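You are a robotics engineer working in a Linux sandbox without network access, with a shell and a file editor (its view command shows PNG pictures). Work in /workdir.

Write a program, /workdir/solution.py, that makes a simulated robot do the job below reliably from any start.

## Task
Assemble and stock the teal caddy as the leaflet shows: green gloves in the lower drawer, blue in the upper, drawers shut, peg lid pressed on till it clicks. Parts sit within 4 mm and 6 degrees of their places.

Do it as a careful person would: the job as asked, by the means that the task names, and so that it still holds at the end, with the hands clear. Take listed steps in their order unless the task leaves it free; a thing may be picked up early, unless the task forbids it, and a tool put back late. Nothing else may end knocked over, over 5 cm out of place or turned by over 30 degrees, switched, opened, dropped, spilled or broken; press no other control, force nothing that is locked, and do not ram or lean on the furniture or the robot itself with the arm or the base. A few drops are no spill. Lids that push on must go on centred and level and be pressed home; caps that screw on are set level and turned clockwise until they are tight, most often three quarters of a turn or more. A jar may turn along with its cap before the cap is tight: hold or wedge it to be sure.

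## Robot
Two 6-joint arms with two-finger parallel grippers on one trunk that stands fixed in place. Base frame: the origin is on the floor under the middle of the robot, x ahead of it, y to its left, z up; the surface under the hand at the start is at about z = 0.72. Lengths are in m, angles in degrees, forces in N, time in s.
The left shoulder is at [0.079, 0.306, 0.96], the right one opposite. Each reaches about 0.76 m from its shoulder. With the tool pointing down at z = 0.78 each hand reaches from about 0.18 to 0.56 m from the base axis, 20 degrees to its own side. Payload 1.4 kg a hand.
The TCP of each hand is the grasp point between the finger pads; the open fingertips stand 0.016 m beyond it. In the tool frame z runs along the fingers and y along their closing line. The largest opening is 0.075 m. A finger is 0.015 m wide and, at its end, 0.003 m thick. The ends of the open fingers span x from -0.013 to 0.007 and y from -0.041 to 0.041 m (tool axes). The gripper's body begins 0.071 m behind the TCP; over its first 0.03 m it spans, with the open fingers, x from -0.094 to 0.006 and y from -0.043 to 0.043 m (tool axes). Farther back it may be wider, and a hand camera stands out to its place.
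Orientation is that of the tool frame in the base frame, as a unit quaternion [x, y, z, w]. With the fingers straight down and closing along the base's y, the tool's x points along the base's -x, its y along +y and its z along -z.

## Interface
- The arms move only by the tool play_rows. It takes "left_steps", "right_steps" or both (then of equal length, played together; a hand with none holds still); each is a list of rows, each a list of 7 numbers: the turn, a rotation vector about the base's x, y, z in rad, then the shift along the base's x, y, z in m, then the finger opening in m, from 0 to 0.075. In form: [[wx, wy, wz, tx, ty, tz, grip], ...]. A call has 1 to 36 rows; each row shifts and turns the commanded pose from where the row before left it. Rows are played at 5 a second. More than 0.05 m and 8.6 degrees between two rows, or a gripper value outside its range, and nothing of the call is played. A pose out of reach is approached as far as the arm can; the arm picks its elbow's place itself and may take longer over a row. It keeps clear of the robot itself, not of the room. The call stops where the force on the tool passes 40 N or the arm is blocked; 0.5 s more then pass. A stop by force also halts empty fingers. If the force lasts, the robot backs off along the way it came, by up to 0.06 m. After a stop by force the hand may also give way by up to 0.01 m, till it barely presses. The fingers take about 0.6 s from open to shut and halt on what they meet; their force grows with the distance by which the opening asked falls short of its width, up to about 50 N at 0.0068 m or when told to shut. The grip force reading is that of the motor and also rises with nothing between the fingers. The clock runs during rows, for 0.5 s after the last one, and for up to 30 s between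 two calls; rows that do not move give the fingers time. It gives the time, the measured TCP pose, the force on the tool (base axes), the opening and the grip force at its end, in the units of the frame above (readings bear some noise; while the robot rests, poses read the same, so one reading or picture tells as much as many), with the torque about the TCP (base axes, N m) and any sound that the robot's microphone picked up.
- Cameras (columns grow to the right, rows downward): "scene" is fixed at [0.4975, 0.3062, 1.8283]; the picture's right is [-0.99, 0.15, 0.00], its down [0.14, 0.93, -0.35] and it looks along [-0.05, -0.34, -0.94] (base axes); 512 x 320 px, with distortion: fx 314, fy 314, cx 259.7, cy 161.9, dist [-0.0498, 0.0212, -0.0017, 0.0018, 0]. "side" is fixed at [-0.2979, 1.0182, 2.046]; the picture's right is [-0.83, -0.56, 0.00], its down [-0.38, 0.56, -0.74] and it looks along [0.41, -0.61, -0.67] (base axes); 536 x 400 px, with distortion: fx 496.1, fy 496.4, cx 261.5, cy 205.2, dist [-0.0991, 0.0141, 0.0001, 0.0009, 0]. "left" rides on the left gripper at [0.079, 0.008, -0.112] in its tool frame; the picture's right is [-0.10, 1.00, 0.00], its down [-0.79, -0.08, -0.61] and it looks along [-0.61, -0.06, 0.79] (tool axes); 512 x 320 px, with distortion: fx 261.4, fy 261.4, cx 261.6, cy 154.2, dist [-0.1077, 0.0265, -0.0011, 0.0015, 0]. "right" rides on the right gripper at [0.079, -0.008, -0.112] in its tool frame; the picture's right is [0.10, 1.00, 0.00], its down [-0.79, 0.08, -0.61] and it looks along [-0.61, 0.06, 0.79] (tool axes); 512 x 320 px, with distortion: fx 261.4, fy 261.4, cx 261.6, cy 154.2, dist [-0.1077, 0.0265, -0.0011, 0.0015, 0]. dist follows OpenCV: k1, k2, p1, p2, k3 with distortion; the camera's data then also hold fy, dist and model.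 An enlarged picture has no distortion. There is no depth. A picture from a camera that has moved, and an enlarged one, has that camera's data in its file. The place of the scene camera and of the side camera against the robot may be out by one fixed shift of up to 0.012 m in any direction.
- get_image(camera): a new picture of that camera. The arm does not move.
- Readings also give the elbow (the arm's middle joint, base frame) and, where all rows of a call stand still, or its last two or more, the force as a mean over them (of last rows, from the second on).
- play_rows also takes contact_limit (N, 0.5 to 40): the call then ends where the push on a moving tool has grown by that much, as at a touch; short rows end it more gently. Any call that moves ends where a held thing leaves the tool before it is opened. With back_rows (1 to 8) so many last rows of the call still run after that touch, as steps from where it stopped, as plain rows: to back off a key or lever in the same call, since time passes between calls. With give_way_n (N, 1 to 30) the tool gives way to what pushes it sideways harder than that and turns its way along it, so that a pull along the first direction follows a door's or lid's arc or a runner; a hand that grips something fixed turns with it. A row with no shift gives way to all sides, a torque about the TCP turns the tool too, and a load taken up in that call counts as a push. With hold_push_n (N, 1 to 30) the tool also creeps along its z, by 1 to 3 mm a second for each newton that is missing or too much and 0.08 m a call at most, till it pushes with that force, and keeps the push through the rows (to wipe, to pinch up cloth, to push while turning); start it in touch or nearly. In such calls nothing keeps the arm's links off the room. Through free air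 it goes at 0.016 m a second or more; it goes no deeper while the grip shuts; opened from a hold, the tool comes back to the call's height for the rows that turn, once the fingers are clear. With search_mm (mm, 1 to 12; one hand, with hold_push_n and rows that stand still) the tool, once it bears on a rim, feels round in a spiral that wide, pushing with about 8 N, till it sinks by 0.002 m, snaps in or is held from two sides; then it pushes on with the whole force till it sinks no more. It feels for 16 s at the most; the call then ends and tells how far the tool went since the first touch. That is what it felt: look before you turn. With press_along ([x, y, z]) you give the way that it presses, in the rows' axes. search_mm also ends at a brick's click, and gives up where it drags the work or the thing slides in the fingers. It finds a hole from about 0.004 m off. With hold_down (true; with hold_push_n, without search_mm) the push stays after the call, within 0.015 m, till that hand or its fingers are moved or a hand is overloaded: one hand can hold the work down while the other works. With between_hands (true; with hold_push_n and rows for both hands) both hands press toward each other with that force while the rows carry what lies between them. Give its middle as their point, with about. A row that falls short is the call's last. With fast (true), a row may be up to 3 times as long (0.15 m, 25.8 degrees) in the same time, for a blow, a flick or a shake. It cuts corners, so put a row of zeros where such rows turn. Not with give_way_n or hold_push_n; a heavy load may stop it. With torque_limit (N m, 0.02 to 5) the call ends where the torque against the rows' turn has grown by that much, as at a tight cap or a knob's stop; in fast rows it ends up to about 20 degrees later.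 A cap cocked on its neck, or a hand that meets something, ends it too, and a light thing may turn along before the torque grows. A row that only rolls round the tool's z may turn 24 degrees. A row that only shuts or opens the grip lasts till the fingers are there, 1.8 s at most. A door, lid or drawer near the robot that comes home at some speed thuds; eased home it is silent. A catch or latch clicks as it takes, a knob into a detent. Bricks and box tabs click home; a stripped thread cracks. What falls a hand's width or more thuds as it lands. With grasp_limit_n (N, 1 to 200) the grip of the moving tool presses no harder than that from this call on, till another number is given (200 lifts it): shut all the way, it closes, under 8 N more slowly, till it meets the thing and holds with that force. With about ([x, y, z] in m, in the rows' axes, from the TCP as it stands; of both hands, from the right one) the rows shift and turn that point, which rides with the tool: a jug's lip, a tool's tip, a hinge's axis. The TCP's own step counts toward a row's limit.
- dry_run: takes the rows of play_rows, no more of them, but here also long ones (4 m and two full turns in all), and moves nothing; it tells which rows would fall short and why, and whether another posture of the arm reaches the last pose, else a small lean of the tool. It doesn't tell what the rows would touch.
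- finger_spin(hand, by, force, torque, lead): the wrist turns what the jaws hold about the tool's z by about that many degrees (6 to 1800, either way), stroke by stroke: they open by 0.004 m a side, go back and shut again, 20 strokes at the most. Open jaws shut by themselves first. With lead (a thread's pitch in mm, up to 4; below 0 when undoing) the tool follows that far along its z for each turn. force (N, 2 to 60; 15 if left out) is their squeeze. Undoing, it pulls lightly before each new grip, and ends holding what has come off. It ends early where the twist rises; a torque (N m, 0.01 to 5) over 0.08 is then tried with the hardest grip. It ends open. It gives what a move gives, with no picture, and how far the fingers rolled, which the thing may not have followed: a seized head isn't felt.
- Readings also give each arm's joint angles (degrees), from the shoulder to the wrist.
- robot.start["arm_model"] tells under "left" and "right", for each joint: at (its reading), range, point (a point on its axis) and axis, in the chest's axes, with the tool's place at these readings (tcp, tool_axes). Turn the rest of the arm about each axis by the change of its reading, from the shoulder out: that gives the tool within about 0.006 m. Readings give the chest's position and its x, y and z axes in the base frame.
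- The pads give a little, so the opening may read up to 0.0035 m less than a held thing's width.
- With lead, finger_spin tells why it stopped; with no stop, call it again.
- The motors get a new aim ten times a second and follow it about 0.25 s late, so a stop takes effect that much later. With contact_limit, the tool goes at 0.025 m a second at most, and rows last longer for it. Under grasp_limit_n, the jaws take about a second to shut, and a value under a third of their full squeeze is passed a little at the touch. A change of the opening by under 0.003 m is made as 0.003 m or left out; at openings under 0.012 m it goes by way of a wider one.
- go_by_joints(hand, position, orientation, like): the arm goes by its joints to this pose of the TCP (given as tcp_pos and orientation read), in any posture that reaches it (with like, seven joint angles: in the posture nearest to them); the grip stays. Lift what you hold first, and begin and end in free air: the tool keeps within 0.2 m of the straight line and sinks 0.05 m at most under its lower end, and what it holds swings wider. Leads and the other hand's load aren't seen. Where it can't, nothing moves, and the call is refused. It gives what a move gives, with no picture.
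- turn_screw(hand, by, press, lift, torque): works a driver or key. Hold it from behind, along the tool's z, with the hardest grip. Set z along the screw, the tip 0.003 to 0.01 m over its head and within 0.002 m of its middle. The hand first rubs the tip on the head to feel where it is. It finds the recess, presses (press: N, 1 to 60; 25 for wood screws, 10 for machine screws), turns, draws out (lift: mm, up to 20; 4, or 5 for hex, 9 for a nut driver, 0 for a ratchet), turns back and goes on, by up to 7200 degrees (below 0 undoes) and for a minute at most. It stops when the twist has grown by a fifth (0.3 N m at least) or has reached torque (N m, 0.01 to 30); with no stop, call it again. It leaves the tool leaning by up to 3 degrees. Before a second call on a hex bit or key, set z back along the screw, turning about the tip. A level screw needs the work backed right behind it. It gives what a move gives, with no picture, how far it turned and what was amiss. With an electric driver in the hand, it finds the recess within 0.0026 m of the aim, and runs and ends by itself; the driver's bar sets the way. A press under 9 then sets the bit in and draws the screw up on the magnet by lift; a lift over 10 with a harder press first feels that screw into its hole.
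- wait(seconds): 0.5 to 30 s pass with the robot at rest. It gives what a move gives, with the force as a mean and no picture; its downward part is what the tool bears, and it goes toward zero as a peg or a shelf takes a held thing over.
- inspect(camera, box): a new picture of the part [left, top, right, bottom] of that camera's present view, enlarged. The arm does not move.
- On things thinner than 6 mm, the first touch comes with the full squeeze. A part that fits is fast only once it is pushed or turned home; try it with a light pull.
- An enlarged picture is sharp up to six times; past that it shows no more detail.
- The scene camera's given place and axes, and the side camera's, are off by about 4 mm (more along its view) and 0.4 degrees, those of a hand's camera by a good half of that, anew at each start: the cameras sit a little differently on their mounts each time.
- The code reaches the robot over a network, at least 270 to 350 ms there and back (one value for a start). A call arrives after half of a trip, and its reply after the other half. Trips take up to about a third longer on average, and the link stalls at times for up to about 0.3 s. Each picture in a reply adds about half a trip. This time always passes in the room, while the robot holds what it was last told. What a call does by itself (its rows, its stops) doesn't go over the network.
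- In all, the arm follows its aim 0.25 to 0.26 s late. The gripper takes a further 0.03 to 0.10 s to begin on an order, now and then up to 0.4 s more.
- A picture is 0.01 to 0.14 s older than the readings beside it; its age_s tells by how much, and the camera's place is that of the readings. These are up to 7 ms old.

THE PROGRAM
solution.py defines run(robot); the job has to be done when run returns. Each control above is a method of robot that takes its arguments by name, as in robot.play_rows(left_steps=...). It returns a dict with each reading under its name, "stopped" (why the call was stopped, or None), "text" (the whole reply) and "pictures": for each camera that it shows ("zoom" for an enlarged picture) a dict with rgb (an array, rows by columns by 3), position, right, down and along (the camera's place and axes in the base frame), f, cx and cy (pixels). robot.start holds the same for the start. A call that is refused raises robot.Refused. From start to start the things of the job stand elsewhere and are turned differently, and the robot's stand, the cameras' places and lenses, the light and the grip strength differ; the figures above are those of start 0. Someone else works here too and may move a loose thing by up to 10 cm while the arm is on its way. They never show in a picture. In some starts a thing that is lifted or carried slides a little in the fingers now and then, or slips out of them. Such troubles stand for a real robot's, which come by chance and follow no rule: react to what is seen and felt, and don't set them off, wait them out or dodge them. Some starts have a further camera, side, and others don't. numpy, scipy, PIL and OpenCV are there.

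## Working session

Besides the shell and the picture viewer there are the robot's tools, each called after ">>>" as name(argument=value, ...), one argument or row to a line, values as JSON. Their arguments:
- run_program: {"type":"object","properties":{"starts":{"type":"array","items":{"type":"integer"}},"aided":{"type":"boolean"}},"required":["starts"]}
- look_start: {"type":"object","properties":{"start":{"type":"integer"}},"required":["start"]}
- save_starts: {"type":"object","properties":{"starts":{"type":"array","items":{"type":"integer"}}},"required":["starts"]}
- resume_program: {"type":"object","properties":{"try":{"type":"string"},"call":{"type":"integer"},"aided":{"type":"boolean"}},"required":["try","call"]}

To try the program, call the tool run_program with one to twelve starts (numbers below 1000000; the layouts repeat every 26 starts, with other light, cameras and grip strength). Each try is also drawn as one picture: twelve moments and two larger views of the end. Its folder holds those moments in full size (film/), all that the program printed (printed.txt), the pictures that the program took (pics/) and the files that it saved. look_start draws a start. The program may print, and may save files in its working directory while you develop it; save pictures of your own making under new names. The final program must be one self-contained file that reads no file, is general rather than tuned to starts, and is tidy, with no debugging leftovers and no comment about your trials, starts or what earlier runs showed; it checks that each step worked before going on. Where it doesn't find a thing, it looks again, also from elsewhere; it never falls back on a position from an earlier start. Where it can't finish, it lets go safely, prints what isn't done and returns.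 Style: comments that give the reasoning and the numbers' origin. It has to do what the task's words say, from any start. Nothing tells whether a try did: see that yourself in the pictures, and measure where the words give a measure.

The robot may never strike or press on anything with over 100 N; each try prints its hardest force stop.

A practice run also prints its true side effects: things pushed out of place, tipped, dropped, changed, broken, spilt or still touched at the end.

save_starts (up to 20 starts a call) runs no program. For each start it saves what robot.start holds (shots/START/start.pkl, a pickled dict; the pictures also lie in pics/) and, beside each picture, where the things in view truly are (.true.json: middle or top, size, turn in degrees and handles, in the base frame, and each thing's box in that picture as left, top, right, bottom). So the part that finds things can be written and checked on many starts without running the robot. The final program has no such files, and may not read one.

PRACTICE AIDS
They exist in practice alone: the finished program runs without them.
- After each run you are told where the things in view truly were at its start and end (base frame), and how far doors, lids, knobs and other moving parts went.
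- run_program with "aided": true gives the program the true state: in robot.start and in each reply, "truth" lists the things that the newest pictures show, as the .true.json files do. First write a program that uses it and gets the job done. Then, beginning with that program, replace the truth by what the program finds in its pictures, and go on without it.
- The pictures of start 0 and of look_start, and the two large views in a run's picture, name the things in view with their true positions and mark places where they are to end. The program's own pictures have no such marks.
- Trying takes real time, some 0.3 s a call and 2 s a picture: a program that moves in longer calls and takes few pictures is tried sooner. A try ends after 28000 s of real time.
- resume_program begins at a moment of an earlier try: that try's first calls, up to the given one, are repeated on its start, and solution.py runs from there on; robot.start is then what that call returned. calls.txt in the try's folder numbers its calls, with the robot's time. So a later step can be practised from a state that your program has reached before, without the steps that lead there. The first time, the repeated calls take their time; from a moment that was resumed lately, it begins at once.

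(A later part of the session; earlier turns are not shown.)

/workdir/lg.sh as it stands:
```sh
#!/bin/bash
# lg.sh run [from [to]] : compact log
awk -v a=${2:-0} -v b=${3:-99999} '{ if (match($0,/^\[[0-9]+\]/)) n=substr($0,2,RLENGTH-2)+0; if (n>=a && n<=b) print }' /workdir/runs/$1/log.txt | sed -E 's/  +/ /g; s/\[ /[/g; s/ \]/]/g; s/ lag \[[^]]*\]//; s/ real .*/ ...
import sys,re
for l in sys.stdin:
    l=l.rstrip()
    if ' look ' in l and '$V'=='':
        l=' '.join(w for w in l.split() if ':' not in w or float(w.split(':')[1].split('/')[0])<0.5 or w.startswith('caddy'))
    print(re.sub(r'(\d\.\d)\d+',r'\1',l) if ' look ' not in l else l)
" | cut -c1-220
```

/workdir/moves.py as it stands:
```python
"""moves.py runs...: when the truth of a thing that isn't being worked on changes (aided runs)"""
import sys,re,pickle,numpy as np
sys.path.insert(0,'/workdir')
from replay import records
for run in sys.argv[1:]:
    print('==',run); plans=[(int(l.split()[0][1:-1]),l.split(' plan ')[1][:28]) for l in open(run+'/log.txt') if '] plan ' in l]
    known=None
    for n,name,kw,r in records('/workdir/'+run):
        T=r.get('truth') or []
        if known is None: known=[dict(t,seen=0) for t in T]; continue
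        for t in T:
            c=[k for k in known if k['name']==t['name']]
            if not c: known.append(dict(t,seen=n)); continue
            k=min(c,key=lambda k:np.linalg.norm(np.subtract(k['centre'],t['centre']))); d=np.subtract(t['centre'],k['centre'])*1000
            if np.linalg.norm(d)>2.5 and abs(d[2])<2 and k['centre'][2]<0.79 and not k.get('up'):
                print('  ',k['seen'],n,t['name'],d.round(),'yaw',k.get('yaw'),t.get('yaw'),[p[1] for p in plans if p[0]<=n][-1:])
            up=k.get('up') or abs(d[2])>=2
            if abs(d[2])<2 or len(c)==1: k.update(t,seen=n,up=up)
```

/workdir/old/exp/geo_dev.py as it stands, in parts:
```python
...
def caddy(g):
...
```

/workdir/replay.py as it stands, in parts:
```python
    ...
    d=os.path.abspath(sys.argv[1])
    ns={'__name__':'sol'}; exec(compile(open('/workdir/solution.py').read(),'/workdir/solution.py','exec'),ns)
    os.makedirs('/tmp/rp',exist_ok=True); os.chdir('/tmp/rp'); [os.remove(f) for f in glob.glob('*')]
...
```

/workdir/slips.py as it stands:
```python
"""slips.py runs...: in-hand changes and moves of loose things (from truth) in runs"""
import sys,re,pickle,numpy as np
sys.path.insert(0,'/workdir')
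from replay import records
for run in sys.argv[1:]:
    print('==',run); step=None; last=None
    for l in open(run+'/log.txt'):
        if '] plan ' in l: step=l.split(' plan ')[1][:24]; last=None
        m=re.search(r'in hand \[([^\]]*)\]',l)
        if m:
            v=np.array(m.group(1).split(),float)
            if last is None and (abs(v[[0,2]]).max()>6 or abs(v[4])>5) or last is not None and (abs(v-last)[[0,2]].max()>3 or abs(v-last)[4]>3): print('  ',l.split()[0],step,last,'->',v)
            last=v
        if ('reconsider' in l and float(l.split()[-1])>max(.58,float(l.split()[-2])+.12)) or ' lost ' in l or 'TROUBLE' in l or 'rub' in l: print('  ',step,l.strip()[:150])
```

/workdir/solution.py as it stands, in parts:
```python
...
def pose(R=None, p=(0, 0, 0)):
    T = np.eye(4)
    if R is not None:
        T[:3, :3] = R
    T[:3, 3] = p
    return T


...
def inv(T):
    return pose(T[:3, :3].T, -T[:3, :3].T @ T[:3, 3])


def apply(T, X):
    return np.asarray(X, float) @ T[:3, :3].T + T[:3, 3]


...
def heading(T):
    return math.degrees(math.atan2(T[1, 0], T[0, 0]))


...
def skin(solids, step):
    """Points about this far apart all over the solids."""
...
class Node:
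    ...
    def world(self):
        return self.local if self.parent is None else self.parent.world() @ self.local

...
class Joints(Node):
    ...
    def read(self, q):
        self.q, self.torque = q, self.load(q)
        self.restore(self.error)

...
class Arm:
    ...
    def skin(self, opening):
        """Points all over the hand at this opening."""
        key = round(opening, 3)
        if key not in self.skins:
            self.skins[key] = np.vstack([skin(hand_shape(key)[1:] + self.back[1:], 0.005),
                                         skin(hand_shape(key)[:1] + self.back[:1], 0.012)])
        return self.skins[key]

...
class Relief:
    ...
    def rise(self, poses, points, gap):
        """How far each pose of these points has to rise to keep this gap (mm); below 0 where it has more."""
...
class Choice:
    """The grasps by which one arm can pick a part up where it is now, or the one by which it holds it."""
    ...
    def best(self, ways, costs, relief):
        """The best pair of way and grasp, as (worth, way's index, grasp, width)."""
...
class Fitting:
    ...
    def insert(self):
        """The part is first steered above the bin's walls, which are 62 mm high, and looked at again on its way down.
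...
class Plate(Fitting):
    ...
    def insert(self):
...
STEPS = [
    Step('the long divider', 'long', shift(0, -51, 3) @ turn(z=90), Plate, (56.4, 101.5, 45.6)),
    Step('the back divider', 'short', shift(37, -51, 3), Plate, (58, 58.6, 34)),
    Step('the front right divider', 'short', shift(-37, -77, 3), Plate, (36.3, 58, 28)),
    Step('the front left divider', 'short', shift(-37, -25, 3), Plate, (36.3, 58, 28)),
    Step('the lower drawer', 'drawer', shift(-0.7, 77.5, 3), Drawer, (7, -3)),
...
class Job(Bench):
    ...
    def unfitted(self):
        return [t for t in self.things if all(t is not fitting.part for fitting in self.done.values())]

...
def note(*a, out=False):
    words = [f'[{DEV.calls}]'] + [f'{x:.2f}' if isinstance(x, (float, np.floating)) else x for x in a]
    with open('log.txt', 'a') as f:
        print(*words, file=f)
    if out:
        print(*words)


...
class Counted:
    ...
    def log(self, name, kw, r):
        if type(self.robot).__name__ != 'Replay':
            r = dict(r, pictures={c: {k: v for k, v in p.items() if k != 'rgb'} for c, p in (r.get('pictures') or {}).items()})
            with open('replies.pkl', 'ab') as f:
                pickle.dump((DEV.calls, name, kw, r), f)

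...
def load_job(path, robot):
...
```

```bash
cd /workdir && cat off.py; cat replay.py; cat > /tmp/d1.py <<'E'
import sys; sys.path.insert(0,'/workdir')
exec(open('/workdir/solution.py').read().replace("open('log.txt', 'a')","open('/tmp/log.txt','a')"))
for p in sys.argv[1:]:
    job = load_job(p, None)
    step = STEPS[len(job.done)]
    print(p, step.name, job.caddy.world()[:3,3], heading(job.caddy.world()))
    ways, relief = step.fitting.ways(step), job.relief()
    poses = [[job.caddy.world() @ step.seat @ S @ offset for offset in offsets] for _, S, offsets in ways]
    for part in [t for t in job.unfitted() if t.kind==step.kind]:
        for arm in job.arms:
            v = Choice(arm, part, relief).best(poses, [w[0] for w in ways], relief)
            print(arm.hand, v[0], job.relief(job.caddy, part).rise(poses[0], part.skin(), 2)*1000, job.relief(job.caddy, part).rise(poses[0], part.skin(), 0)*1000)
E
python3 /tmp/d1.py runs/032_start189/ck173.pkl runs/032_start187/$(ls runs/032_start187 | grep ck | tail -6 | head -1)
```

```text
"""Offline: a Job with things at their true places for a stand (planner tests)."""
import sys; sys.path.insert(0,'/workdir')
from dev import *
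import types
ns={'__name__':'sol'}; exec(compile(open('/workdir/solution.py').read(),'/workdir/solution.py','exec'),ns)
os.makedirs('/tmp/rp',exist_ok=True); os.chdir('/tmp/rp')
ns['note']=lambda *a,out=False: print(*[f'{x:.2f}' if isinstance(x,(float,np.floating)) else x for x in a])
globals().update({k:v for k,v in ns.items() if k[:2]!='__'})
STANDS={0:(620,-260),1:(620,-310),2:(670,-360),5:(620,-210),6:(670,-310),7:(670,-210),12:(570,-210),13:(620,-360),18:(570,-260)}
LAY=dict(caddy=[(-5,193)],long=[(0,0)],short=[(-165,56),(-165,98),(-165,140)],drawer=[(5,403),(5,530)],green=[(-190,535)],blue=[(-190,440)],tape=[(-215,360)],
         pink=[(-140,-125)],red=[(-140,-45)],brown=[(-225,5)],yellow=[(-225,-60)],purple=[(-225,-130)],lid=[(5,-100)])
def make_job(n):
    start=pickle.load(open(f'/workdir/shots/{n}/start.pkl','rb'))
    job=Job(types.SimpleNamespace(start=start)); x0,y0=STANDS[n]
    P=lambda x,y: shift(x0+x,y0+y,724)
    job.tray.local=P(-90,205); lay={k:list(v) for k,v in LAY.items()}
    for t in list(job.missing):
        t.local=P(*lay[t.kind].pop()); job.things.append(t); job.missing.remove(t)
        if t.kind+'_holder' in SHAPES:
            h=job.new(t.kind+'_holder'); h.local=t.local.copy(); job.things.append(h)
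    return job
"""replay.py rundir [prof] : runs the present solution.py on the recorded replies"""
import sys,os,pickle,cv2,glob

def records(d):
    out=[]
    with open(d+'/replies.pkl','rb') as f:
        while True:
            try: out.append(pickle.load(f))
            except EOFError: return out
class Replay:
    class Refused(Exception): pass
    def __init__(s,d):
        s.d=d; s.rec=records(d)
        files=[f for f in sorted(glob.glob(d+'/pics/*.png'),key=lambda f:int(os.path.basename(f).split('_')[0])) if not os.path.basename(f).startswith('000')]
        taken=[r[0] for r in s.rec if r[1] in('get_image','inspect')]
        s.files=dict(zip(taken[::-1],files[::-1]))
        s.start=s.fill(s.rec.pop(0))
    def fill(s,rec):
        n,name,kw,r=rec
        for c,p in r['pictures'].items():
            f=s.files.get(n,f'{s.d}/pics/000_{c}.png')
            if os.path.exists(f): p['rgb']=cv2.imread(f)[:,:,::-1].copy()
        return r
    def __getattr__(s,name):
        def call(**kw):
            # skips surplus moves, repeats missing ones
            if name in('get_image','inspect'):
                while s.rec and s.rec[0][1]!=name: s.last=s.rec.pop(0)
            elif s.rec and s.rec[0][1]!=name: return s.fill(s.last)
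            if not s.rec: raise SystemExit
            rec=s.rec.pop(0)
            if name=='play_rows': s.last=rec
            return s.fill(rec)
        return call
if __name__=='__main__':
    d=os.path.abspath(sys.argv[1])
    ns={'__name__':'sol'}; exec(compile(open('/workdir/solution.py').read(),'/workdir/solution.py','exec'),ns)
    os.makedirs('/tmp/rp',exist_ok=True); os.chdir('/tmp/rp'); [os.remove(f) for f in glob.glob('*')]
    r=Replay(d)
    skip=[int(a) for a in sys.argv[2:] if a.isdigit()]
    if skip:
        while r.rec[0][0]<=skip[0]:
            rec=r.rec.pop(0)
            if rec[1]=='play_rows': r.last=rec
        if skip[1:]: r.rec=[x for x in r.rec if x[0]<=skip[1]]
    if 'prof' in sys.argv:
        import cProfile,pstats
        ns['DEV'].show=False
        pr=cProfile.Profile()
        try: pr.runcall(ns['run'],r)
        except SystemExit: pass
        pstats.Stats(pr).sort_stats('cumtime').print_stats(32)
    else: ns['run'](r)
runs/032_start189/ck173.pkl the lower drawer [ 0.63 -0.03  0.72] -0.25638393211281985
left 1.2349999999999997 [-21.39   3.73  -1.21  -0.8 ] [-23.68  -6.25  -3.21  -2.8 ]
right -9.0 [-21.39   3.73  -1.21  -0.8 ] [-23.68  -6.25  -3.21  -2.8 ]
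left 1.2349999999999997 [-21.39   3.73  -1.21  -0.8 ] [-23.68  -6.25  -3.21  -2.8 ]
right -9.0 [-21.39   3.73  -1.21  -0.8 ] [-23.68  -6.25  -3.21  -2.8 ]
runs/032_start187/ck174.pkl the lower drawer [ 0.58 -0.03  0.72] 0.19014960145388313
left 0.7657481405143818 [-21.09   5.82  -1.18  -0.94] [-23.17   3.53  -3.18  -2.94]
right -9.0 [-21.09   5.82  -1.18  -0.94] [-23.17   3.53  -3.18  -2.94]
left 0.7657481405143818 [-21.09   5.82  -1.18  -0.94] [-23.17   3.53  -3.18  -2.94]
right -9.0 [-21.09   5.82  -1.18  -0.94] [-23.17   3.53  -3.18  -2.94]
```

```bash
cd /workdir && cat src/shapes.py; sed -n 1,200p src/kin.py
```

```text
# ---------------------------------------------------------------- shapes

# The parts tray's floor: the table top at 0.72 and 4 mm of tray.
TRAY_Z = 0.724
# Colours as they show from above in neutral light, in which the tray is GREY.
GREY, TABLE, WHITE, TEAL = (112, 114, 118), (62, 62, 66), (205, 205, 205), (42, 135, 135)
BLACK, DARK = (48, 48, 48), (70, 72, 75)
# A drawer's floor gets less light than its rim.
SHELTERED = (135, 135, 135)


class Solid:
    """A convex piece of a thing: the hull of points given in mm. One that isn't sharp hides things but has no edges to fit."""

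    def __init__(self, points, colour, sharp=True):
        hull = ConvexHull(np.asarray(points, float) / 1000)
        self.corners, self.triangles = hull.points[hull.vertices], hull.points[hull.simplices]
        self.colour, self.sharp = np.asarray(colour, float), sharp
        middle = self.corners.mean(0)
        self.ball = np.r_[middle, np.linalg.norm(self.corners - middle, axis=1).max()]
        planes, face = np.unique(hull.equations.round(7) + 0.0, axis=0, return_inverse=True)
        self.normals, self.offsets, face = planes[:, :3], -planes[:, 3], face.ravel()
        i, k = np.nonzero(face[:, None] < face[hull.neighbors])
        self.edges = np.stack([self.triangles[i, k - 1], self.triangles[i, k - 2]], 1)
        self.edge_faces = np.c_[face[i], face[hull.neighbors[i, k]]]
        a, b = self.normals[self.edge_faces.T]
        # Facets of a round wall meet at 30 degrees or less: those edges show only as outline.
        self.crease = (a * b).sum(1) < 0.8


def box(x, y, z, colour, sharp=True):
    return Solid(list(itertools.product(x, y, z)), colour, sharp)


def rounded(x, y, z, radius):
    """Points on a box whose edges are rounded."""
    a, b = np.radians(np.meshgrid((0, 30, 60, 90), (0, 30, 60, 90))).reshape(2, -1)
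    corner = radius * (1 - np.c_[np.cos(a) * np.cos(b), np.sin(a) * np.cos(b), np.sin(b)])
    return np.vstack([np.array(at) + corner * inward for at, inward in
                      zip(itertools.product(x, y, z), itertools.product((1, -1), repeat=3))])


def lathe(*steps):
    """A round thing from (height, radius, colour of the stretch above)."""
    a = np.arange(24) * math.pi / 12
    # 1.005: a 24-sided ring is on average that much narrower than the circle through its corners.
    ring = lambda z, r: np.c_[1.005 * r * np.cos(a), 1.005 * r * np.sin(a), np.full(24, z)]
    return [Solid(np.vstack([ring(*low[:2]), ring(*high[:2])]), low[2]) for low, high in zip(steps, steps[1:]) if high[0] > low[0]]


def rim(x, y, z, thick, colour):
    inner = (y[0] + thick, y[1] - thick)
    return [box(x, (y[0], inner[0]), z, colour), box(x, (inner[1], y[1]), z, colour),
            box((x[0], x[0] + thick), inner, z, colour), box((x[1] - thick, x[1]), inner, z, colour)]


def caddy_shape():
    """The caddy about the middle of its foot: its front is toward -x, the drawer tower toward +y."""
    side = [(-75, 3), (75, 3), (75, 61.6), (10.5, 61.6), (-75, 39.3)]
    solids = [Solid([(x, y, z) for x, z in side for y in (-130, -127)], TEAL)]
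    blocks = [((-75, 75), (-130, 130), (0, 3)),
              ((-75, 75), (127, 130), (3, 104.5)), ((-75, 75), (25, 28), (3, 104.5)), ((72, 75), (28, 127), (3, 104.5)),
              ((72, 75), (-127, 25), (3, 61.6)), ((-75, -72), (-127, 25), (3, 39.3)),
              ((-75, 72), (28, 35.4), (49.5, 52.7)), ((-75, 72), (119.6, 127), (49.5, 52.7))]
    for a, b in (-5.3, -2.5), (2.5, 5.3):
        blocks += [((a, b), (-127, -123.4), (3, 48.6)), ((a, b), (21.4, 25), (3, 48.6))]
        for y in -25, -77:
            blocks += [((-29.8, -8.3), (y + a, y + b), (3, 11.5)), ((-72, -68.4), (y + a, y + b), (3, 31))]
        blocks += [((8.3, 29.8), (a - 51, b - 51), (3, 11.5)), ((68.4, 72), (a - 51, b - 51), (3, 37))]
    return solids + [box(*block, TEAL) for block in blocks]


def divider_shape(length, height):
    return [box((-length / 2, length / 2), (-2, 2), (0, height), WHITE)]


def holder_shape(length):
    return [box((-length / 2, length / 2), y, (0, 13.4), DARK) for y in ((-6.4, -2.5), (2.5, 6.4))]


def trimmed(boxes, radius):
    """Boxes that together make up a larger one, with the edges of that one rounded."""
    spans = [1000 * np.array([s.corners.min(0), s.corners.max(0)]) for s in boxes]
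    points = rounded(*zip(np.min(spans, (0, 1)), np.max(spans, (0, 1))), radius)
    return [Solid(np.clip(points, *span), s.colour) for s, span in zip(boxes, spans)]


def drawer_shape():
    """A drawer about the middle of its box's foot, the handle toward -x."""
    return (trimmed(rim((-72.8, 72.8), (-47.3, 47.3), (0, 44), 2.5, WHITE), 1.8) + [box((-70.3, 70.3), (-44.8, 44.8), (0, 3), SHELTERED)]
            + trimmed([box((-92.8, -71), (-5, 5), (12, 33.5), WHITE)], 1.5))


def lid_shape():
    x, y = (-75, 75), (-52.5, 52.5)
    return (trimmed([box(x, y, (5, 7.6), WHITE)] + rim(x, y, (7.6, 17.2), 2.8, WHITE), 2)
            + [box((-71.5, 71.5), (-49, 49), (0, 5), WHITE)] + lathe((7.6, 11, WHITE), (41.3, 11, WHITE), (45.3, 7, WHITE)))


def glove_shape(glove, band):
    stretches = ((-55, -23.5), glove), ((-23.5, 23.5), band), ((23.5, 55), glove)
    return trimmed([box(x, (-28.3, 28.3), (0, 21.4), colour) for x, colour in stretches], 7)


def tray_shape():
    x, y = (-190, 190), (-390, 390)
    return [box(x, y, (-4, 0), GREY)] + rim(x, y, (0, 14), 3, GREY)


def tape_shape():
    """A ring of 24 wedges round a white core."""
    def wedges(inner, outer, colour):
        for a in np.arange(24) * math.pi / 12:
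            ring = [(r * math.cos(b), r * math.sin(b)) for r, b in
                    ((inner, a), (outer, a), (outer, a + math.pi / 12), (inner, a + math.pi / 12))]
            yield Solid([(x, y, z) for x, y in ring for z in (0, 25)], colour)
    return [*wedges(14.5, 24.5, (205, 160, 110)), *wedges(12.7, 14.5, WHITE)]


PINK, BROWN, YELLOW, PURPLE = (200, 115, 155), (115, 60, 25), (215, 190, 35), (95, 50, 160)
PALE, CREAM = (200, 185, 195), (190, 185, 165)
SHAPES = dict(
    # What stands behind the tray, the leaflet among it, begins 25 mm from its rim and is kept clear of as a wall.
    beyond=[box((215, 300), (-600, 600), (0, 400), TABLE)],
    tray=tray_shape(), caddy=caddy_shape(), drawer=drawer_shape(), lid=lid_shape(), tape=tape_shape(),
    long=divider_shape(151, 58), short=divider_shape(69, 46),
    long_holder=holder_shape(79), short_holder=holder_shape(40),
    green=glove_shape((155, 205, 165), (35, 125, 55)), blue=glove_shape((135, 170, 215), (20, 55, 160)),
    red=[box((-18, 18), (-28, 28), (0, 80), (190, 32, 30))],
    pink=lathe((0, 19, PINK), (12, 19, PALE), (69, 19, PINK), (78, 19, PINK), (93, 11, WHITE), (112, 11, WHITE)),
    brown=lathe((0, 14.3, BROWN), (9, 14.3, CREAM), (44, 14.3, BROWN), (51, 14.3, BROWN), (60, 9.6, BLACK), (78, 9.6, BLACK)),
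    yellow=lathe((0, 19.1, YELLOW), (69, 19.1, YELLOW), (69, 19.5, YELLOW), (80, 19.5, YELLOW)),
    purple=lathe((0, 17.5, WHITE), (13, 17.5, PURPLE), (62, 17.5, WHITE), (75, 17.5, WHITE), (75, 15.6, PURPLE), (75.2, 15.6, PURPLE)))


def hand_shape(opening):
    """The fingers at this opening (m) and the gripper's body, in the tool's frame."""
    # Each ring: z, its span in x, and how far its inner and outer face lie outside the opening.
    rings = [(13.5, -5.6, 4.9, 0.1, 3.3), (-1, -18.7, 4.3, 0, 5.2), (-26, -40.9, 5.7, 1.5, 12.2),
             (-54, -85, 5.3, 5, 24.6), (-64.5, -85, 5.3, 5, 24.6)]
    solids = [box((-92, 6), (-48, 48), (-88, -67), BLACK, False)]
    for side in -1, 1:
        y = lambda outside: side * (500 * opening + outside)
        corners = [[(a, y(i), z), (b, y(i), z), (b, y(o), z), (a, y(o), z)] for z, a, b, i, o in rings]
        solids += [Solid(low + high, BLACK) for low, high in zip(corners, corners[1:])]
    return solids


def wrist_shape(camera_y):
    """What lies behind the gripper's body: the motors, and the camera on its stalk."""
    return [box((-80, -8), (-36, 36), (-250, -88), BLACK), box((-8, 70), (-10, 10), (-140, -110), BLACK),
            box((64, 99), (camera_y - 14, camera_y + 14), (-135, -99), BLACK)]


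def skin(solids, step):
    """Points about this far apart all over the solids."""
    points = []
    for a, b, c in np.vstack([s.triangles for s in solids]):
        n = int(np.linalg.norm([b - a, c - a, c - b], axis=1).max() / step) + 1
        i, j = np.tril_indices(n + 1)
        points.append(a + np.outer(i, b - a) / n + np.outer(j, c - b) / n)
    points = np.vstack(points)
    return points[np.unique(np.round(points / (0.6 * step)), axis=0, return_index=True)[1]]
"""Assembles and stocks the teal caddy, in the order of its leaflet.

The arms are soft and their readings are degrees off, while the parts fit with half a millimetre to spare.
So everything rests on pictures: each thing has a solid model whose edges are fitted to them, and one
Gaussian belief holds the places of the things together with the errors of the arms and the cameras.
Shapes are given in mm and all else in m; the shapes were measured in enlarged pictures.
"""
import contextlib
import itertools
import math

import cv2
import numpy as np
from scipy.spatial import ConvexHull
from scipy.spatial.transform import Rotation


# ---------------------------------------------------------------- rigid motions and the arm's geometry

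def rot(v):
    return cv2.Rodrigues(np.asarray(v, float).reshape(3, 1))[0]


def rotvec(R):
    return Rotation.from_matrix(R).as_rotvec()


def pose(R=None, p=(0, 0, 0)):
    T = np.eye(4)
    if R is not None:
        T[:3, :3] = R
    T[:3, 3] = p
    return T


def shift(x, y, z):
    """A pure shift, given in mm."""
    return pose(None, (x / 1000, y / 1000, z / 1000))


def turn(x=0.0, y=0.0, z=0.0):
    """A pure turn, given as a rotation vector in degrees."""
    return pose(rot(np.radians([x, y, z])))


def turned(T, degrees):
    """T turned about the vertical through its own origin."""
    return pose(turn(z=degrees)[:3, :3] @ T[:3, :3], T[:3, 3])


def inv(T):
    return pose(T[:3, :3].T, -T[:3, :3].T @ T[:3, 3])


def apply(T, X):
    return np.asarray(X, float) @ T[:3, :3].T + T[:3, 3]


def nudged(T, twist):
    return T @ pose(rot(twist[3:]), twist[:3])


def twist_between(A, B):
    """The shift and turn, in A's axes, that take A to B."""
    D = inv(A) @ B
    return np.r_[D[:3, 3], rotvec(D[:3, :3])]


def apart(A, B):
    """How far two poses are from each other, in mm and degrees."""
    twist = twist_between(A, B)
    return 1000 * np.linalg.norm(twist[:3]), math.degrees(np.linalg.norm(twist[3:]))


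def adjoint(T):
    """Takes a twist in T's own axes to one about the base's origin."""
    A = np.zeros((6, 6))
    A[:3, :3] = A[3:, 3:] = T[:3, :3]
    A[:3, 3:] = np.cross(T[:3, 3], T[:3, :3].T).T
    return A


def heading(T):
    return math.degrees(math.atan2(T[1, 0], T[0, 0]))


def aim(azimuth, tilt, roll=0.0):
    """The tool leaning by tilt from straight down, its fingers pointing toward azimuth and its camera behind."""
    return turn(z=azimuth) @ turn(y=180 - tilt) @ turn(z=roll)


def angle_about(axis, a, b):
    """The signed angles from a to b, seen along the axis."""
    dot = lambda u, v: (u * v).sum(-1)
    return np.arctan2(dot(axis, np.cross(a, b)), dot(a, b) - dot(a, axis) * dot(b, axis))


def spun(axis, angle, v):
    """The vectors v turned about the axis by these angles."""
    c, s = np.cos(angle)[:, None], np.sin(angle)[:, None]
    return v * c + np.cross(axis, v) * s + axis * (axis * v).sum(-1, keepdims=True) * (1 - c)


class Chain:
    """An arm as its model tells it: a swivel, three joints in one plane and a wrist whose two axes meet."""

    USED = [0, 1, 3, 4, 5, 6]

    def __init__(self, model, chest):
        take = lambda key: np.array(model[key], float)[self.USED]
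        self.at, self.range = np.radians(take('at')), np.radians(take('range'))
        self.point = apply(chest, take('point'))
        axis = take('axis') @ chest[:3, :3].T
        self.axis = axis / np.linalg.norm(axis, axis=1)[:, None]
        self.tool = chest @ pose(Rotation.from_matrix(np.array(model['tool_axes']).T).as_matrix(), model['tcp'])

    def forward(self, q):
        return self.links(q)[0]

    def carry(self, q, point):
        """Where a point of the tool's frame lies for each row of joint angles."""
        X = apply(self.tool, point)
        for i in reversed(range(6)):
            X = self.point[i] + spun(self.axis[i], q[:, i] - self.at[i], X - self.point[i])
        return X

    def links(self, q):
        """The tool's pose, and a point on each joint's axis with its direction."""
        T = np.eye(4)
        points, axes = np.empty((6, 3)), np.empty((6, 3))
        for i in range(6):
            points[i], axes[i] = apply(T, self.point[i]), T[:3, :3] @ self.axis[i]
            R = rot(self.axis[i] * (q[i] - self.at[i]))
            T = T @ pose(R, self.point[i] - R @ self.point[i])
        return T @ self.tool, points, axes

    def inverse(self, goals, least=0.0):
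        """Joint angles for tool poses, and the elbow's bend that these need (below 0: out of reach).

        The elbow is up and stays bent by the least angle given, even if the tool then falls short.
        """
        P, A, n = self.point, self.axis, self.axis[1]
        G = np.reshape(goals, (-1, 4, 4)) @ inv(self.tool)
        R = G[:, :3, :3]
        rest = P[5] + A[5] * (A[5] @ (P[4] - P[5]))
        wrist = R @ rest + G[:, :3, 3] - P[0]
        swivel = angle_about(A[0], np.cross(n, [0, 0, 1.0]), wrist)
        wrist, along, across = (spun(A[0], -swivel, v) for v in (wrist, R @ A[5], R @ A[4]))
        hinge = np.cross(n, along) * np.sign(A[4] @ np.cross(n, A[5]))
        hinge /= np.maximum(np.linalg.norm(hinge, axis=1), 1e-9)[:, None]
        pitch = angle_about(n, A[4], hinge)
        span = P[0] + wrist - spun(n, pitch, rest - P[3]) - P[1]
        upper, fore = P[2] - P[1], P[3] - P[2]
        cosine = ((span ** 2).sum(1) - upper @ upper - fore @ fore) / (2 * math.sqrt((upper @ upper) * (fore @ fore)))
        bend = np.arccos(np.clip(cosine, -1, 1))
        elbow = np.maximum(bend, least) - angle_about(n, upper, fore)
        shoulder = angle_about(n, upper + spun(n, elbow, fore), span)
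        q = self.at + np.c_[swivel, shoulder, elbow, pitch - shoulder - elbow,
                            angle_about(hinge, spun(n, pitch, A[5]), along), angle_about(along, hinge, across)]
        middle = self.range.mean(1)
        return (q - middle + math.pi) % (2 * math.pi) - math.pi + middle, bend - np.maximum(cosine - 1, 0)
```

```bash
cd /workdir && python3 slips.py runs/032_* 2>&1 | tail -70; python3 moves.py runs/032_* 2>&1 | tail -30
```

```text
   the front left divider r [215] TROUBLE the part is not seen, or neither arm can bring it to its place
   the front left divider r [221] TROUBLE the part is not seen, or neither arm can bring it to its place
   the front left divider r [221] TROUBLE the lower drawer could not be fitted
== runs/032_start183
   the front left divider r [159]   reconsider short 0.39 0.59
   the front left divider r [161] TROUBLE the short is not where it was
   the front left divider r [169] lost short 0.42 13.29
   the front left divider r [200] TROUBLE the part is not seen, or neither arm can bring it to its place
   the front left divider r [208] TROUBLE the part is not seen, or neither arm can bring it to its place
   the front left divider r [212] TROUBLE the part is not seen, or neither arm can bring it to its place
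   the front left divider r [216] TROUBLE the part is not seen, or neither arm can bring it to its place
   the front left divider r [220] TROUBLE the part is not seen, or neither arm can bring it to its place
   the front left divider r [224] TROUBLE the part is not seen, or neither arm can bring it to its place
   the front left divider r [224] TROUBLE the lower drawer could not be fitted
== runs/032_start184
   the long divider right 0 [68]   rub 1.50
== runs/032_start187
   the front left divider l [174] TROUBLE the part is not seen, or neither arm can bring it to its place
   the front left divider l [183] TROUBLE the part is not seen, or neither arm can bring it to its place
   the front left divider l [187] TROUBLE the part is not seen, or neither arm can bring it to its place
   the front left divider l [191] TROUBLE the part is not seen, or neither arm can bring it to its place
   the front left divider l [195] TROUBLE the part is not seen, or neither arm can bring it to its place
   the front left divider l [199] TROUBLE the part is not seen, or neither arm can bring it to its place
   the front left divider l [199] TROUBLE the lower drawer could not be fitted
== runs/032_start188
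   the long divider right 0 [72]   rub 1.50
   the long divider right 0 [75]   rub 2.50
   the long divider right 0 [78]   rub 3.50
   [137] the back divider right 1 [ 0.79  0.11 -0.72 -0.05  0.27  0.09] -> [-0.38  0.08 -4.01 -0.06 -0.28  0.09]
   [140] the back divider right 1 [-0.38  0.08 -4.01 -0.06 -0.28  0.09] -> [ 4.84  0.07 -4.33 -0.08  0.29  0.08]
   the lower drawer left 1. [214] TROUBLE the left arm was stopped: stopped in row 10 (left hand): the held thing left the tool; the commanded pose is now the measured one
   the green gloves left -1 [263] TROUBLE the drawer is not where it was
   the green gloves left -1 [269] lost drawer 0.09 23.36
== runs/032_start189
   the front left divider r [173] TROUBLE the part is not seen, or neither arm can bring it to its place
   the front left divider r [181] TROUBLE the part is not seen, or neither arm can bring it to its place
   the front left divider r [185] TROUBLE the part is not seen, or neither arm can bring it to its place
   the front left divider r [189] TROUBLE the part is not seen, or neither arm can bring it to its place
   the front left divider r [193] TROUBLE the part is not seen, or neither arm can bring it to its place
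   the front left divider r [197] TROUBLE the part is not seen, or neither arm can bring it to its place
   the front left divider r [197] TROUBLE the lower drawer could not be fitted
== runs/032_start190
   the front left divider l [172] TROUBLE the part is not seen, or neither arm can bring it to its place
   the front left divider l [181] TROUBLE the part is not seen, or neither arm can bring it to its place
   the front left divider l [185] TROUBLE the part is not seen, or neither arm can bring it to its place
   the front left divider l [189] TROUBLE the part is not seen, or neither arm can bring it to its place
   the front left divider l [193] TROUBLE the part is not seen, or neither arm can bring it to its place
   the front left divider l [197] TROUBLE the part is not seen, or neither arm can bring it to its place
   the front left divider l [197] TROUBLE the lower drawer could not be fitted
== runs/032_start192
   the long divider right 0 [37] TROUBLE the right arm was stopped: stopped in row 16 (right hand): the held thing left the tool; the commanded pose is now the measured one
   the long divider right 0 [54] TROUBLE the part is not seen, or neither arm can bring it to its place
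   the long divider right 0 [62] TROUBLE the part is not seen, or neither arm can bring it to its place
   the long divider right 0 [68] TROUBLE the part is not seen, or neither arm can bring it to its place
   the long divider right 0 [74] TROUBLE the part is not seen, or neither arm can bring it to its place
   the long divider right 0 [80] TROUBLE the part is not seen, or neither arm can bring it to its place
   the long divider right 0 [80] TROUBLE the long divider could not be fitted
== runs/032_start195
== runs/032_start196
   the pink bottle right 1. [436]   reconsider pink 0.50 0.64
== runs/032_start199
   the back divider right 1 [123]   rub 1.50
   the green gloves left -0 [233]   reconsider green 0.43 0.90
   [295] the blue gloves right 0. [-2.69  0.07 -0.34 -0.11 -0.48  0.01] -> [-3.5   0.08 -0.97 -0.11  2.56  0.03]
   [299] the blue gloves right 0. [-3.35  0.07 -1.28 -0.11  2.65  0.06] -> [-2.03  0.1  -1.19 -0.19 -0.47  0.02]
   [368] the tape roll right 1.18 [-2.63  0.04  0.01 -0.05  3.94  0.19] -> [-2.28  0.07 -0.12 -0.04 19.51  0.19]
   the pink bottle right 1. [519]   reconsider pink 0.50 0.64
   [536] the pink bottle right 1. [-0.63 -0.03 -4.02  0.22 -2.05 -0.33] -> [-0.87 -0.02 -2.33  0.22  0.99 -0.35]
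   the pink bottle right 1. [560] TROUBLE the right arm was stopped: row 3 (row 3: the arm would meet the other arm; short by 0.005 m and 0.0 degrees)
== runs/032_start200
   31 32 teal caddy [-12. -17.   0.] yaw -90.0 -89.0 []
   32 33 teal caddy [-3. -4.  0.] yaw -89.0 -89.0 []
   35 36 teal caddy [ 0. -3.  1.] yaw -89.0 -106.0 []
   80 81 teal caddy [-15.   8.   0.] yaw -90.0 -90.0 ['the long divider right 0.68 ']
== runs/032_start190
   32 33 teal caddy [-11. -10.   0.] yaw -90.0 -88.0 []
   33 34 teal caddy [ -7. -14.   0.] yaw -88.0 -89.0 []
   37 38 teal caddy [0. 3. 0.] yaw -89.0 -106.0 []
   82 83 teal caddy [ 0. -3.  0.] yaw -107.0 -92.0 ['the long divider right 0.71 ']
   86 87 teal caddy [-17.  10.   1.] yaw -91.0 -90.0 ['the long divider right 0.71 ']
== runs/032_start192
== runs/032_start195
   29 30 teal caddy [-27.   7.   0.] yaw -90.0 -90.0 []
   31 32 teal caddy [-5.  3.  0.] yaw -91.0 -91.0 []
   163 164 teal caddy [9. 3. 1.] yaw -91.0 -90.0 ['the front left divider right']
   164 165 teal caddy [ 6.  1. -1.] yaw -90.0 -90.0 ['the front left divider right']
== runs/032_start196
   144 145 teal caddy [ 19. -12.   1.] yaw -90.0 -90.0 ['the front left divider right']
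== runs/032_start199
   30 31 teal caddy [-16. -15.   1.] yaw -90.0 -89.0 []
   31 32 teal caddy [-2. -3.  0.] yaw -89.0 -89.0 []
   32 33 teal caddy [-1. -4.  0.] yaw -89.0 -90.0 []
   35 36 teal caddy [ 3. -1.  0.] yaw -90.0 -106.0 []
   89 90 teal caddy [-13.  31.   1.] yaw -90.0 -90.0 ['the long divider right 0.68 ']
   98 99 teal caddy [0. 4. 0.] yaw -90.0 -90.0 ['the long divider right 0.68 ']
== runs/032_start200
   32 33 teal caddy [ 0. 14.  0.] yaw -90.0 -90.0 []
   40 41 teal caddy [-2.  2.  0.] yaw -89.0 -90.0 []
   167 168 teal caddy [10.  3.  1.] yaw -89.0 -89.0 ['the front left divider left ']
   168 169 teal caddy [ 3.  1. -1.] yaw -89.0 -89.0 ['the front left divider left ']
```

```bash
cd /workdir && cat > /tmp/d1.py <<'E'
import sys; sys.path.insert(0,'/workdir')
exec(open('/workdir/solution.py').read().replace("open('log.txt', 'a')","open('/tmp/log.txt','a')"))
for p in sys.argv[1:]:
    job = load_job(p, None)
    step = STEPS[len(job.done)]
    print(p, step.name, job.caddy.world()[:3,3]*1000, heading(job.caddy.world()), job.tray.world()[:3,3]*1000)
    ways, relief = step.fitting.ways(step), job.relief()
    poses = [[job.caddy.world() @ step.seat @ S @ offset for offset in offsets] for _, S, offsets in ways]
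    part=[t for t in job.unfitted() if t.kind==step.kind][0]
    r=job.relief(job.caddy, part)
    X=apply(poses[0][1], part.skin())
    rs=np.array([r.rise([pose(None,x)], np.zeros((1,3)), 2)[0] for x in X[X[:,2]<0.745]])
    print(apply(inv(job.caddy.world()), X[X[:,2]<0.745][np.argsort(-rs)[:3]])*1000, X[X[:,2]<0.745][np.argsort(-rs)[:3]]*1000)
E
python3 /tmp/d1.py runs/032_start189/ck173.pkl runs/032_start187/ck174.pkl runs/032_start183/ck200.pkl
```

```text
runs/032_start189/ck173.pkl the lower drawer [634.58 -32.26 723.96] -0.25638393211281985 [582.38  -7.28 724.01]
[[-237.32  112.28   11.62]
 [ -83.02   46.71    6.05]
 [ -83.59   50.56    6.05]] [[397.8   81.06 736.28]
 [551.79  14.81 730.27]
 [551.23  18.67 730.27]]
runs/032_start187/ck174.pkl the lower drawer [575.05 -32.65 724.01] 0.19014960145388313 [526.04  -5.98 723.98]
[[-233.3   101.28    9.75]
 [-233.71  104.21    9.75]
 [-233.79  104.83    9.75]] [[341.43  67.85 734.15]
 [341.01  70.78 734.15]
 [340.92  71.39 734.15]]
runs/032_start183/ck200.pkl the lower drawer [ 582.48 -103.05  723.82] -0.013476525270063353 [ 531.79 -107.34  723.99]
[[-236.13  113.23   10.02]
 [-235.78  114.07   10.67]
 [-236.    103.89   11.03]] [[346.38  10.25 733.97]
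 [346.74  11.09 734.61]
 [346.52   0.91 734.98]]
```

```bash
cd /workdir && ./lg.sh 032_start199 505 578 | cut -c1-170; ./lg.sh 032_start188 255 275 | cut -c1-170;  ./lg.sh 032_start183 150 172 | cut -c1-170
```

```text
[505] look right caddy:0.81/162 long:0.47/37
[505] at [-0.3 0.4 10.6 -0.0 0.5 0.0] in hand [-2.0 -0.1 -2.0 -0.0 0.9 -0.0] off [-7 -5 0] tilt 0
[506] r tcp [667.3 -197.9 801.7] F [-0.5, 0.9, 1.1] op 54.6
[508] look right caddy:0.81/150 long:0.45/34 short:0.40/33
[508] at [0.8 0.2 2.4 0.1 0.3 -0.0] in hand [-2.1 -0.1 -1.9 -0.0 1.2 -0.0] off [-7 -5 0] tilt 1
[509] r tcp [667.3 -197.0 801.9] F [-0.6, 0.1, -0.1] op 62.7
[510] r tcp [668.4 -197.4 836.8] F [-3.9, -0.7, 0.4] op 62.7
[512] look right caddy:0.72/181 long:0.45/29
[512] check the red carton [1.3 0.7 0.5 -0.4 0.4 -0.0] 0.8/61 off [-8 -5 0] tilt 0
[512] checkpoint the pink bottle
[512] plan the pink bottle right 1.2 turn 0.0 last 0.0 at [0. 0. 106.] azimuth 10 tilt 55
[512] route top 960.0 ease 1.0
[513] r tcp [196.1 -443.6 955.0] F [1.7, 0.7, 0.4] op 62.7
[513] route top 984.7 ease 0.4
[514] l tcp [322.5 -66.1 966.1] F [0.3, -0.1, 0.4] op 16.2
[515] look left caddy:0.82/124
[515] watch 0.3 0.3 [321.4 -65.0 965.9]
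[515] route top 955.0 ease 1.0
[516] r tcp [520.9 -444.5 873.0] F [-0.6, -1.2, 0.5] op 41.7
[517] look right caddy:0.94/103
[518] r tcp [518.7 -441.5 850.4] F [-1.8, 1.1, 2.4] op 41.7
[519] reconsider pink 0.5 0.6
[519] look right caddy:0.93/108
[520] r tcp [522.8 -438.3 829.9] F [-0.2, 0.1, 0.1] op 41.7
[521] r tcp [523.7 -438.0 829.4] F [0.0, -0.9, 0.5] op 23.7
[521] route top 938.4 ease 1.0
[522] r tcp [665.8 -121.4 910.9] F [-1.6, -0.7, -1.3] op 23.7
[524] look right caddy:0.91/69 blue:0.10/12
[524] at [-6.3 -4.7 79.9 -0.9 1.2 0.1] in hand [-0.7 -0.0 -3.4 0.1 -0.3 -0.2] off [-6 -4 1] tilt 2
[525] r tcp [669.0 -119.4 893.8] F [4.9, 2.2, -1.3] op 23.7
[527] look right caddy:0.86/112 blue:0.10/10
[527] at [-3.7 -1.8 61.6 -0.4 0.9 -0.2] in hand [-0.5 -0.0 -3.6 0.1 -0.4 -0.2] off [-5 -5 1] tilt 2
[528] r tcp [670.2 -119.1 892.0] F [-6.9, -2.0, -1.4] op 23.7
[530] look right caddy:0.87/106 blue:0.07/12
[530] at [0.5 -1.1 60.7 -0.2 -0.1 0.1] in hand [-1.1 -0.0 -2.2 0.1 -1.2 -0.2] off [-4 -5 1] tilt 1
[531] r tcp [671. -119.4 880.7] F [-0.6, 0.3, -0.8] op 23.7
[533] look right caddy:0.86/124 blue:0.11/11 long:0.45/11
[533] at [0.8 -0.3 49.4 0.2 -0.6 -0.1] in hand [-0.6 -0.0 -4.0 0.2 -2.0 -0.3] off [-4 -4 2] tilt 1
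[534] r tcp [671.8 -119.4 846.5] F [-0.3, -0.1, -1.0] op 23.7
[536] look right caddy:0.90/244 green:0.08/12 blue:0.12/10 long:0.38/9
[536] at [-2.3 -1.0 14. -0.2 2.5 -0.1] in hand [-0.8 -0.0 -2.3 0.2 0.9 -0.3] off [-6 -4 0] tilt 2
[537] r tcp [670.6 -120.8 841.0] F [6.0, 0.9, -2.6] op 23.7
[539] look right caddy:0.90/296 green:0.11/11 blue:0.14/10
[539] at [-2.4 -4.3 7.8 -0.7 1.9 -0.4] in hand [-0.7 -0.0 -2.2 0.1 2.3 -0.3] off [-8 -4 0] tilt 0
[540] r tcp [670.5 -121.4 840.6] F [1.5, -0.2, -1.6] op 23.7
[542] look right caddy:0.91/303 green:0.09/11 blue:0.13/9
[542] at [-2.5 -3.7 8.0 -0.6 2.1 -0.4] in hand [-0.8 -0.0 -1.8 0.1 2.8 -0.3] off [-8 -4 1] tilt 1
[543] r tcp [668.6 -121.6 838.5] F [0.4, 0.3, -1.2] op 23.7
[545] look right caddy:0.91/307 green:0.08/11 blue:0.12/10
[545] at [-5.3 -4.2 6.2 -0.8 2.5 -0.4] in hand [-0.8 -0.0 -1.8 0.1 2.7 -0.2] off [-7 -5 1] tilt 0
[546] r tcp [669.4 -119.2 832.7] F [-3.8, -1.5, 0.3] op 23.7
[548] look right caddy:0.91/317 green:0.07/12 blue:0.10/10
[548] at [-2.1 -1.7 1.0 -0.5 1.5 0.0] in hand [-0.9 -0.0 -1.7 0.1 2.4 -0.2] off [-7 -5 1] tilt 1
[549] r tcp [669.7 -119. 833.1] F [-0.6, 0.0, 0.9] op 23.7
[551] look right caddy:0.91/317 green:0.07/12 blue:0.10/10
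[551] at [-2.1 -1.3 1.0 -0.4 1.5 -0.1] in hand [-0.9 -0.0 -1.8 0.1 2.3 -0.2] off [-7 -4 0] tilt 1
[552] r tcp [669.8 -120.3 833.5] F [0.6, -0.2, -0.3] op 23.7
[554] look right caddy:0.92/314 green:0.07/12 blue:0.07/9
[554] at [-1.9 -1.4 0.9 -0.4 1.4 -0.0] in hand [-1.0 -0.0 -1.6 0.0 1.9 -0.2] off [-6 -5 0] tilt 0
[555] r tcp [669.2 -119.1 833.4] F [2.6, 0.7, 0.3] op 23.7
[557] look right caddy:0.93/315 green:0.10/12 blue:0.10/9
[557] at [-4.8 -1.8 0.9 -0.6 2.6 -0.1] in hand [-0.8 -0.0 -1.8 0.0 2.7 -0.2] off [-7 -5 0] tilt 0
[558] r tcp [669.8 -118.8 833.8] F [0.0, -1.0, 0.5] op 28.8
[559] r tcp [671.5 -118.0 844.4] F [0.1, -0.5, -0.9] op 28.8 right hand out of reach, approached as far as the arm can: row 3 (row 3: the arm would meet the other arm; sh
[560] r tcp [671.5 -118.0 844.4] F [-0.9, -0.8, -0.6] op 28.8
[560] TROUBLE the right arm was stopped: row 3 (row 3: the arm would meet the other arm; short by 0.0 m and 0.0 degrees)
[560] checkpoint trouble
[561] l tcp [322.6 -64.8 967.4] F [0.3, 0.0, -1.1] op 23.1
[562] r tcp [671.3 -118.1 845.1] F [-1.0, 0.0, -0.6] op 35.7
[562] route top 967.4 ease 1.0
[563] l tcp [197.6 446.5 962.3] F [0.5, 0.4, 0.4] op 23.1
[564] r tcp [671.6 -118.4 871.9] F [0.5, -1.0, 0.2] op 35.7
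[564] route top 960.5 ease 1.0
[565] r tcp [199.7 -448.7 963.2] F [0.9, -0.1, 0.3] op 35.7
[570] look right caddy:0.76/38
[570] check the pink bottle [0. 0. 0. 0. 0. 0.] 0.0/0 off [-6 -3 -1] tilt 0
[570] route top 991.0 ease 0.5
[571] r tcp [566.6 -196.4 941.8] F [-1.7, -0.6, 0.2] op 35.7
[572] look right caddy:0.82/117 drawer:0.37/24
[572] check the pink bottle [-0.0 -0.1 0.0 -0.1 -0.6 0.0] 0.8/47 off [-6 -3 -1] tilt 0
[572] checkpoint review
[573] look left
[573] check the lower drawer [-0. 0. -0. 0. 0. 0.] 0.0/0 off [-6 -4 -1] tilt 0
[573] route top 987.8 ease 0.5
[574] r tcp [200.7 -450.9 959.7] F [0.2, -0.2, 0.6] op 35.7
[574] route top 962.1 ease 1.0
[575] l tcp [458.5 -47.5 853.8] F [0.4, 0.1, -0.2] op 23.1
[576] look left caddy:0.76/141
[576] check the lower drawer [0.7 0.4 0.3 -0.0 -0.1 -0.3] 0.8/48 off [-5 -4 -1] tilt 0
[577] look left caddy:0.77/142
[577] check the upper drawer [0.7 -0.1 -0.1 0.1 0.3 0.2] 0.7/43 off [-5 -4 -1] tilt 0
[577] checkpoint end
[577] route top 960.0 ease 1.0
[578] l tcp [199.0 449.5 959.5] F [0.7, -0.1, 0.0] op 23.1
[256] look left caddy:0.92/404
[256] at [-0.2 0.5 1.5 0.2 -0.2 -0.1] in hand [-1.2 0.1 -0.5 -0.0 0.1 0.0] off [0 -4 0] tilt 0
[257] l tcp [544.0 -31.3 756.7] F [0.2, -0.4, 0.1] op 16.1
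[258] l tcp [531.8 -30.6 781.4] F [1.1, -0.1, -0.4] op 16.1
[260] look left caddy:0.93/455
[260] check the lower drawer [-0.0 -0.3 0.9 0.1 -0.0 -0.5] 0.8/141 off [0 -5 0] tilt 0
[260] checkpoint the green gloves
[260] plan the green gloves left -1.1 turn 0.0 last 56.0 at [-45. 0. 22.] azimuth 0 tilt 50
[260] route top 960.0 ease 1.0
[261] r tcp [200.6 -451.3 961.6] F [0.0, -0.7, 0.9] op 20.0
[261] route top 796.4 ease 1.0
[262] l tcp [439.7 221.7 793.3] F [-0.5, -0.6, 0.6] op 72.9
[263] look left caddy:0.81/104 drawer:0.10/54
[263] TROUBLE the drawer is not where it was
[263] checkpoint trouble
[264] l tcp [439.7 221.2 795.2] F [0.1, -0.8, -0.4] op 72.9
[264] route top 960.0 ease 1.0
[265] l tcp [201.3 450.3 962.4] F [0.3, 0.3, -0.9] op 72.9
[269] lost drawer 0.0 23.3
[269] found drawer 0.8 [677.3 133.5] -1.2
[269] plan the green gloves left -1.1 turn 0.0 last 56.0 at [-45. 0. 22.] azimuth 0 tilt 50
[269] route top 962.4 ease 1.0
[270] l tcp [435.4 224.8 789.2] F [0.6, 0.6, 0.3] op 72.9
[271] look left caddy:0.83/111
[272] l tcp [437.0 223.8 767.9] F [-0.5, -0.1, 1.3] op 72.9
[273] look left caddy:0.82/91
[274] l tcp [438.3 226.1 745.5] F [0.1, 0.4, 1.0] op 72.9
[275] l tcp [438.7 222.5 746.0] F [0.3, 0.1, -0.1] op 72.9
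[150] look right caddy:0.86/444 red:0.41/23
[150] at [1.7 0.1 0.6 -0.1 -0.5 -0.0] in hand [-0.2 -0.0 1.4 0.0 -0.6 -0.1] off [4 -1 0] tilt 0
[151] r tcp [540.4 -180.2 768.8] F [0.3, 0.7, -0.7] op 12.9
[152] r tcp [541.3 -180.0 801.8] F [1.6, -0.2, -2.1] op 12.9
[154] look right caddy:0.86/460 red:0.39/23
[154] check the front right divider [0.6 -0.0 0.3 -0.1 0.2 0.0] 0.8/54 off [3 -1 -1] tilt 0
[154] checkpoint the front left divider
[154] plan the front left divider right 1.2 turn 0.0 last 0.0 at [-15. 0. 42.] azimuth 0 tilt 20
[154] route top 960.5 ease 1.0
[155] r tcp [199.7 -446.6 959.8] F [1.0, -0.2, 0.8] op 12.9
[155] route top 1042.3 ease 1.0
[156] l tcp [296.6 8.2 939.3] F [0.2, 0.0, 0.2] op 74.9
[157] look left caddy:0.79/192 drawer:0.44/15
[157] watch 0.3 0.3 [296.1 9.3 939.1]
[157] route top 959.8 ease 1.0
[158] r tcp [350.7 -314.5 810.2] F [-0.5, -1.1, 1.4] op 22.1
[159] reconsider short 0.3 0.5
[159] look right
[160] r tcp [342.9 -311.8 786.9] F [-0.2, -0.9, 0.3] op 22.1
[161] reconsider short 0.3 0.4
[161] look right lid:0.44/11 short:0.36/32
[161] TROUBLE the short is not where it was
[161] checkpoint trouble
[162] l tcp [296.5 8.7 938.9] F [1.2, -1.5, 0.2] op 74.9
[163] r tcp [341.7 -311.8 786.6] F [0.6, -0.3, -0.2] op 29.0
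[163] route top 960.0 ease 1.0
[164] l tcp [199.4 450.8 959.5] F [0.1, -0.4, 0.0] op 74.9
[164] route top 960.0 ease 1.0
[165] r tcp [199.8 -447.9 960.2] F [0.3, -0.7, 0.5] op 29.0
[169] lost short 0.4 13.2
[169] found short 0.8 [457.8 -254.7] 0.0
[169] left short 0.7 4.3
[169] left short 0.4 2.7
[169] left short 0.4 2.2
[169] left short 0.3 1.5
[169] plan the front left divider right 1.2 turn 0.0 last 0.0 at [-15. 0. 42.] azimuth 0 tilt 20
[169] route top 959.5 ease 1.0
[170] l tcp [291.6 9.6 940.3] F [-1.0, 0.2, 0.3] op 74.9
[171] look left caddy:0.76/195 lid:0.46/45 drawer:0.48/17
[171] watch 0.3 0.3 [291.3 10.1 940.1]
[171] route top 960.2 ease 1.0
[172] r tcp [444.9 -256.9 808.1] F [0.3, -0.4, -0.8] op 22.1
```

```bash
cd /workdir && ./lg.sh 032_start183 0 12 | cut -c1-170; python3 moves.py runs/032_start183; ls runs/032_start183 | grep -E "o(00|15|16)"
```

```text
[0] route top 995.5 ease 0.1
[1] l tcp [199.3 447.3 959.9] F [1.4, 0.0, 0.0] op 74.9
[1] route top 962.8 ease 1.0
[2] r tcp [199.6 -450. 962.1] F [-0.3, -0.4, 0.8] op 74.9
[7] found caddy 0.5 [611.4 -115.9] 0.0
[7] found green 0.7 [425.5 227.7] 0.0
[7] found yellow 0.7 [390.8 -369.9] 0.0
[7] found purple 0.8 [390.4 -440.1] 0.0
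[7] found lid 0.8 [621.7 -409.4] 0.0
[7] found red 0.6 [475.3 -354.8] 1.2
[7] found drawer 0.6 [621.2 95.7] 0.0
[7] found blue 0.6 [425.6 131.7] 0.0
[7] found drawer 0.7 [620.8 222.6] 0.0
[7] found tape 0.8 [400.6 52.0] 0.0
[7] found pink 0.8 [476.4 -434.5] 0.0
[7] found brown 0.7 [389.8 -304.6] 0.0
[7] left drawer 0.2 2.6
[7] left drawer 0.2 2.4
[7] found long 0.8 [614.6 -309.6] 0.0
[7] found short 0.8 [450.6 -211.3] 0.0
[7] left long 0.3 2.8
[7] left long 0.3 2.8
[7] found short 0.5 [350.6 -325.2] -90.0
[7] left short 0.4 2.2
[7] found short 0.8 [451.1 -169.1] 0.0
[7] left short 0.8 7.0
[7] left short 0.4 2.5
[7] left short 0.4 2.2
[7] route top 977.2 ease 1.0
[8] l tcp [398.5 74.7 951.7] F [-2.0, 0.6, 0.3] op 74.9
[9] look left caddy:0.77/212 drawer:0.48/37
[9] route top 950.6 ease 1.0
[10] l tcp [440.4 24.2 926.2] F [-0.5, -0.7, -0.1] op 74.9
[11] look left caddy:0.83/204 lid:0.49/17 drawer:0.25/23 short:0.36/18
[11] route top 924.2 ease 1.0
[12] l tcp [469.4 96.3 912.3] F [1.3, -0.8, -0.3] op 74.9
== runs/032_start183
   33 34 teal caddy [-17. -17.   0.] yaw -90.0 -89.0 []
   34 35 teal caddy [-2. -2. -1.] yaw -89.0 -89.0 []
   38 39 teal caddy [ 3. -2. -1.] yaw -89.0 -107.0 []
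   92 93 teal caddy [-12.  17.   1.] yaw -90.0 -91.0 ['the long divider right 1.26 ']
o007_survey.jpg
o009_left.jpg
o150_right.jpg
o154_right.jpg
o157_left.jpg
o159_right.jpg
o161_right.jpg
o169_survey.jpg
```

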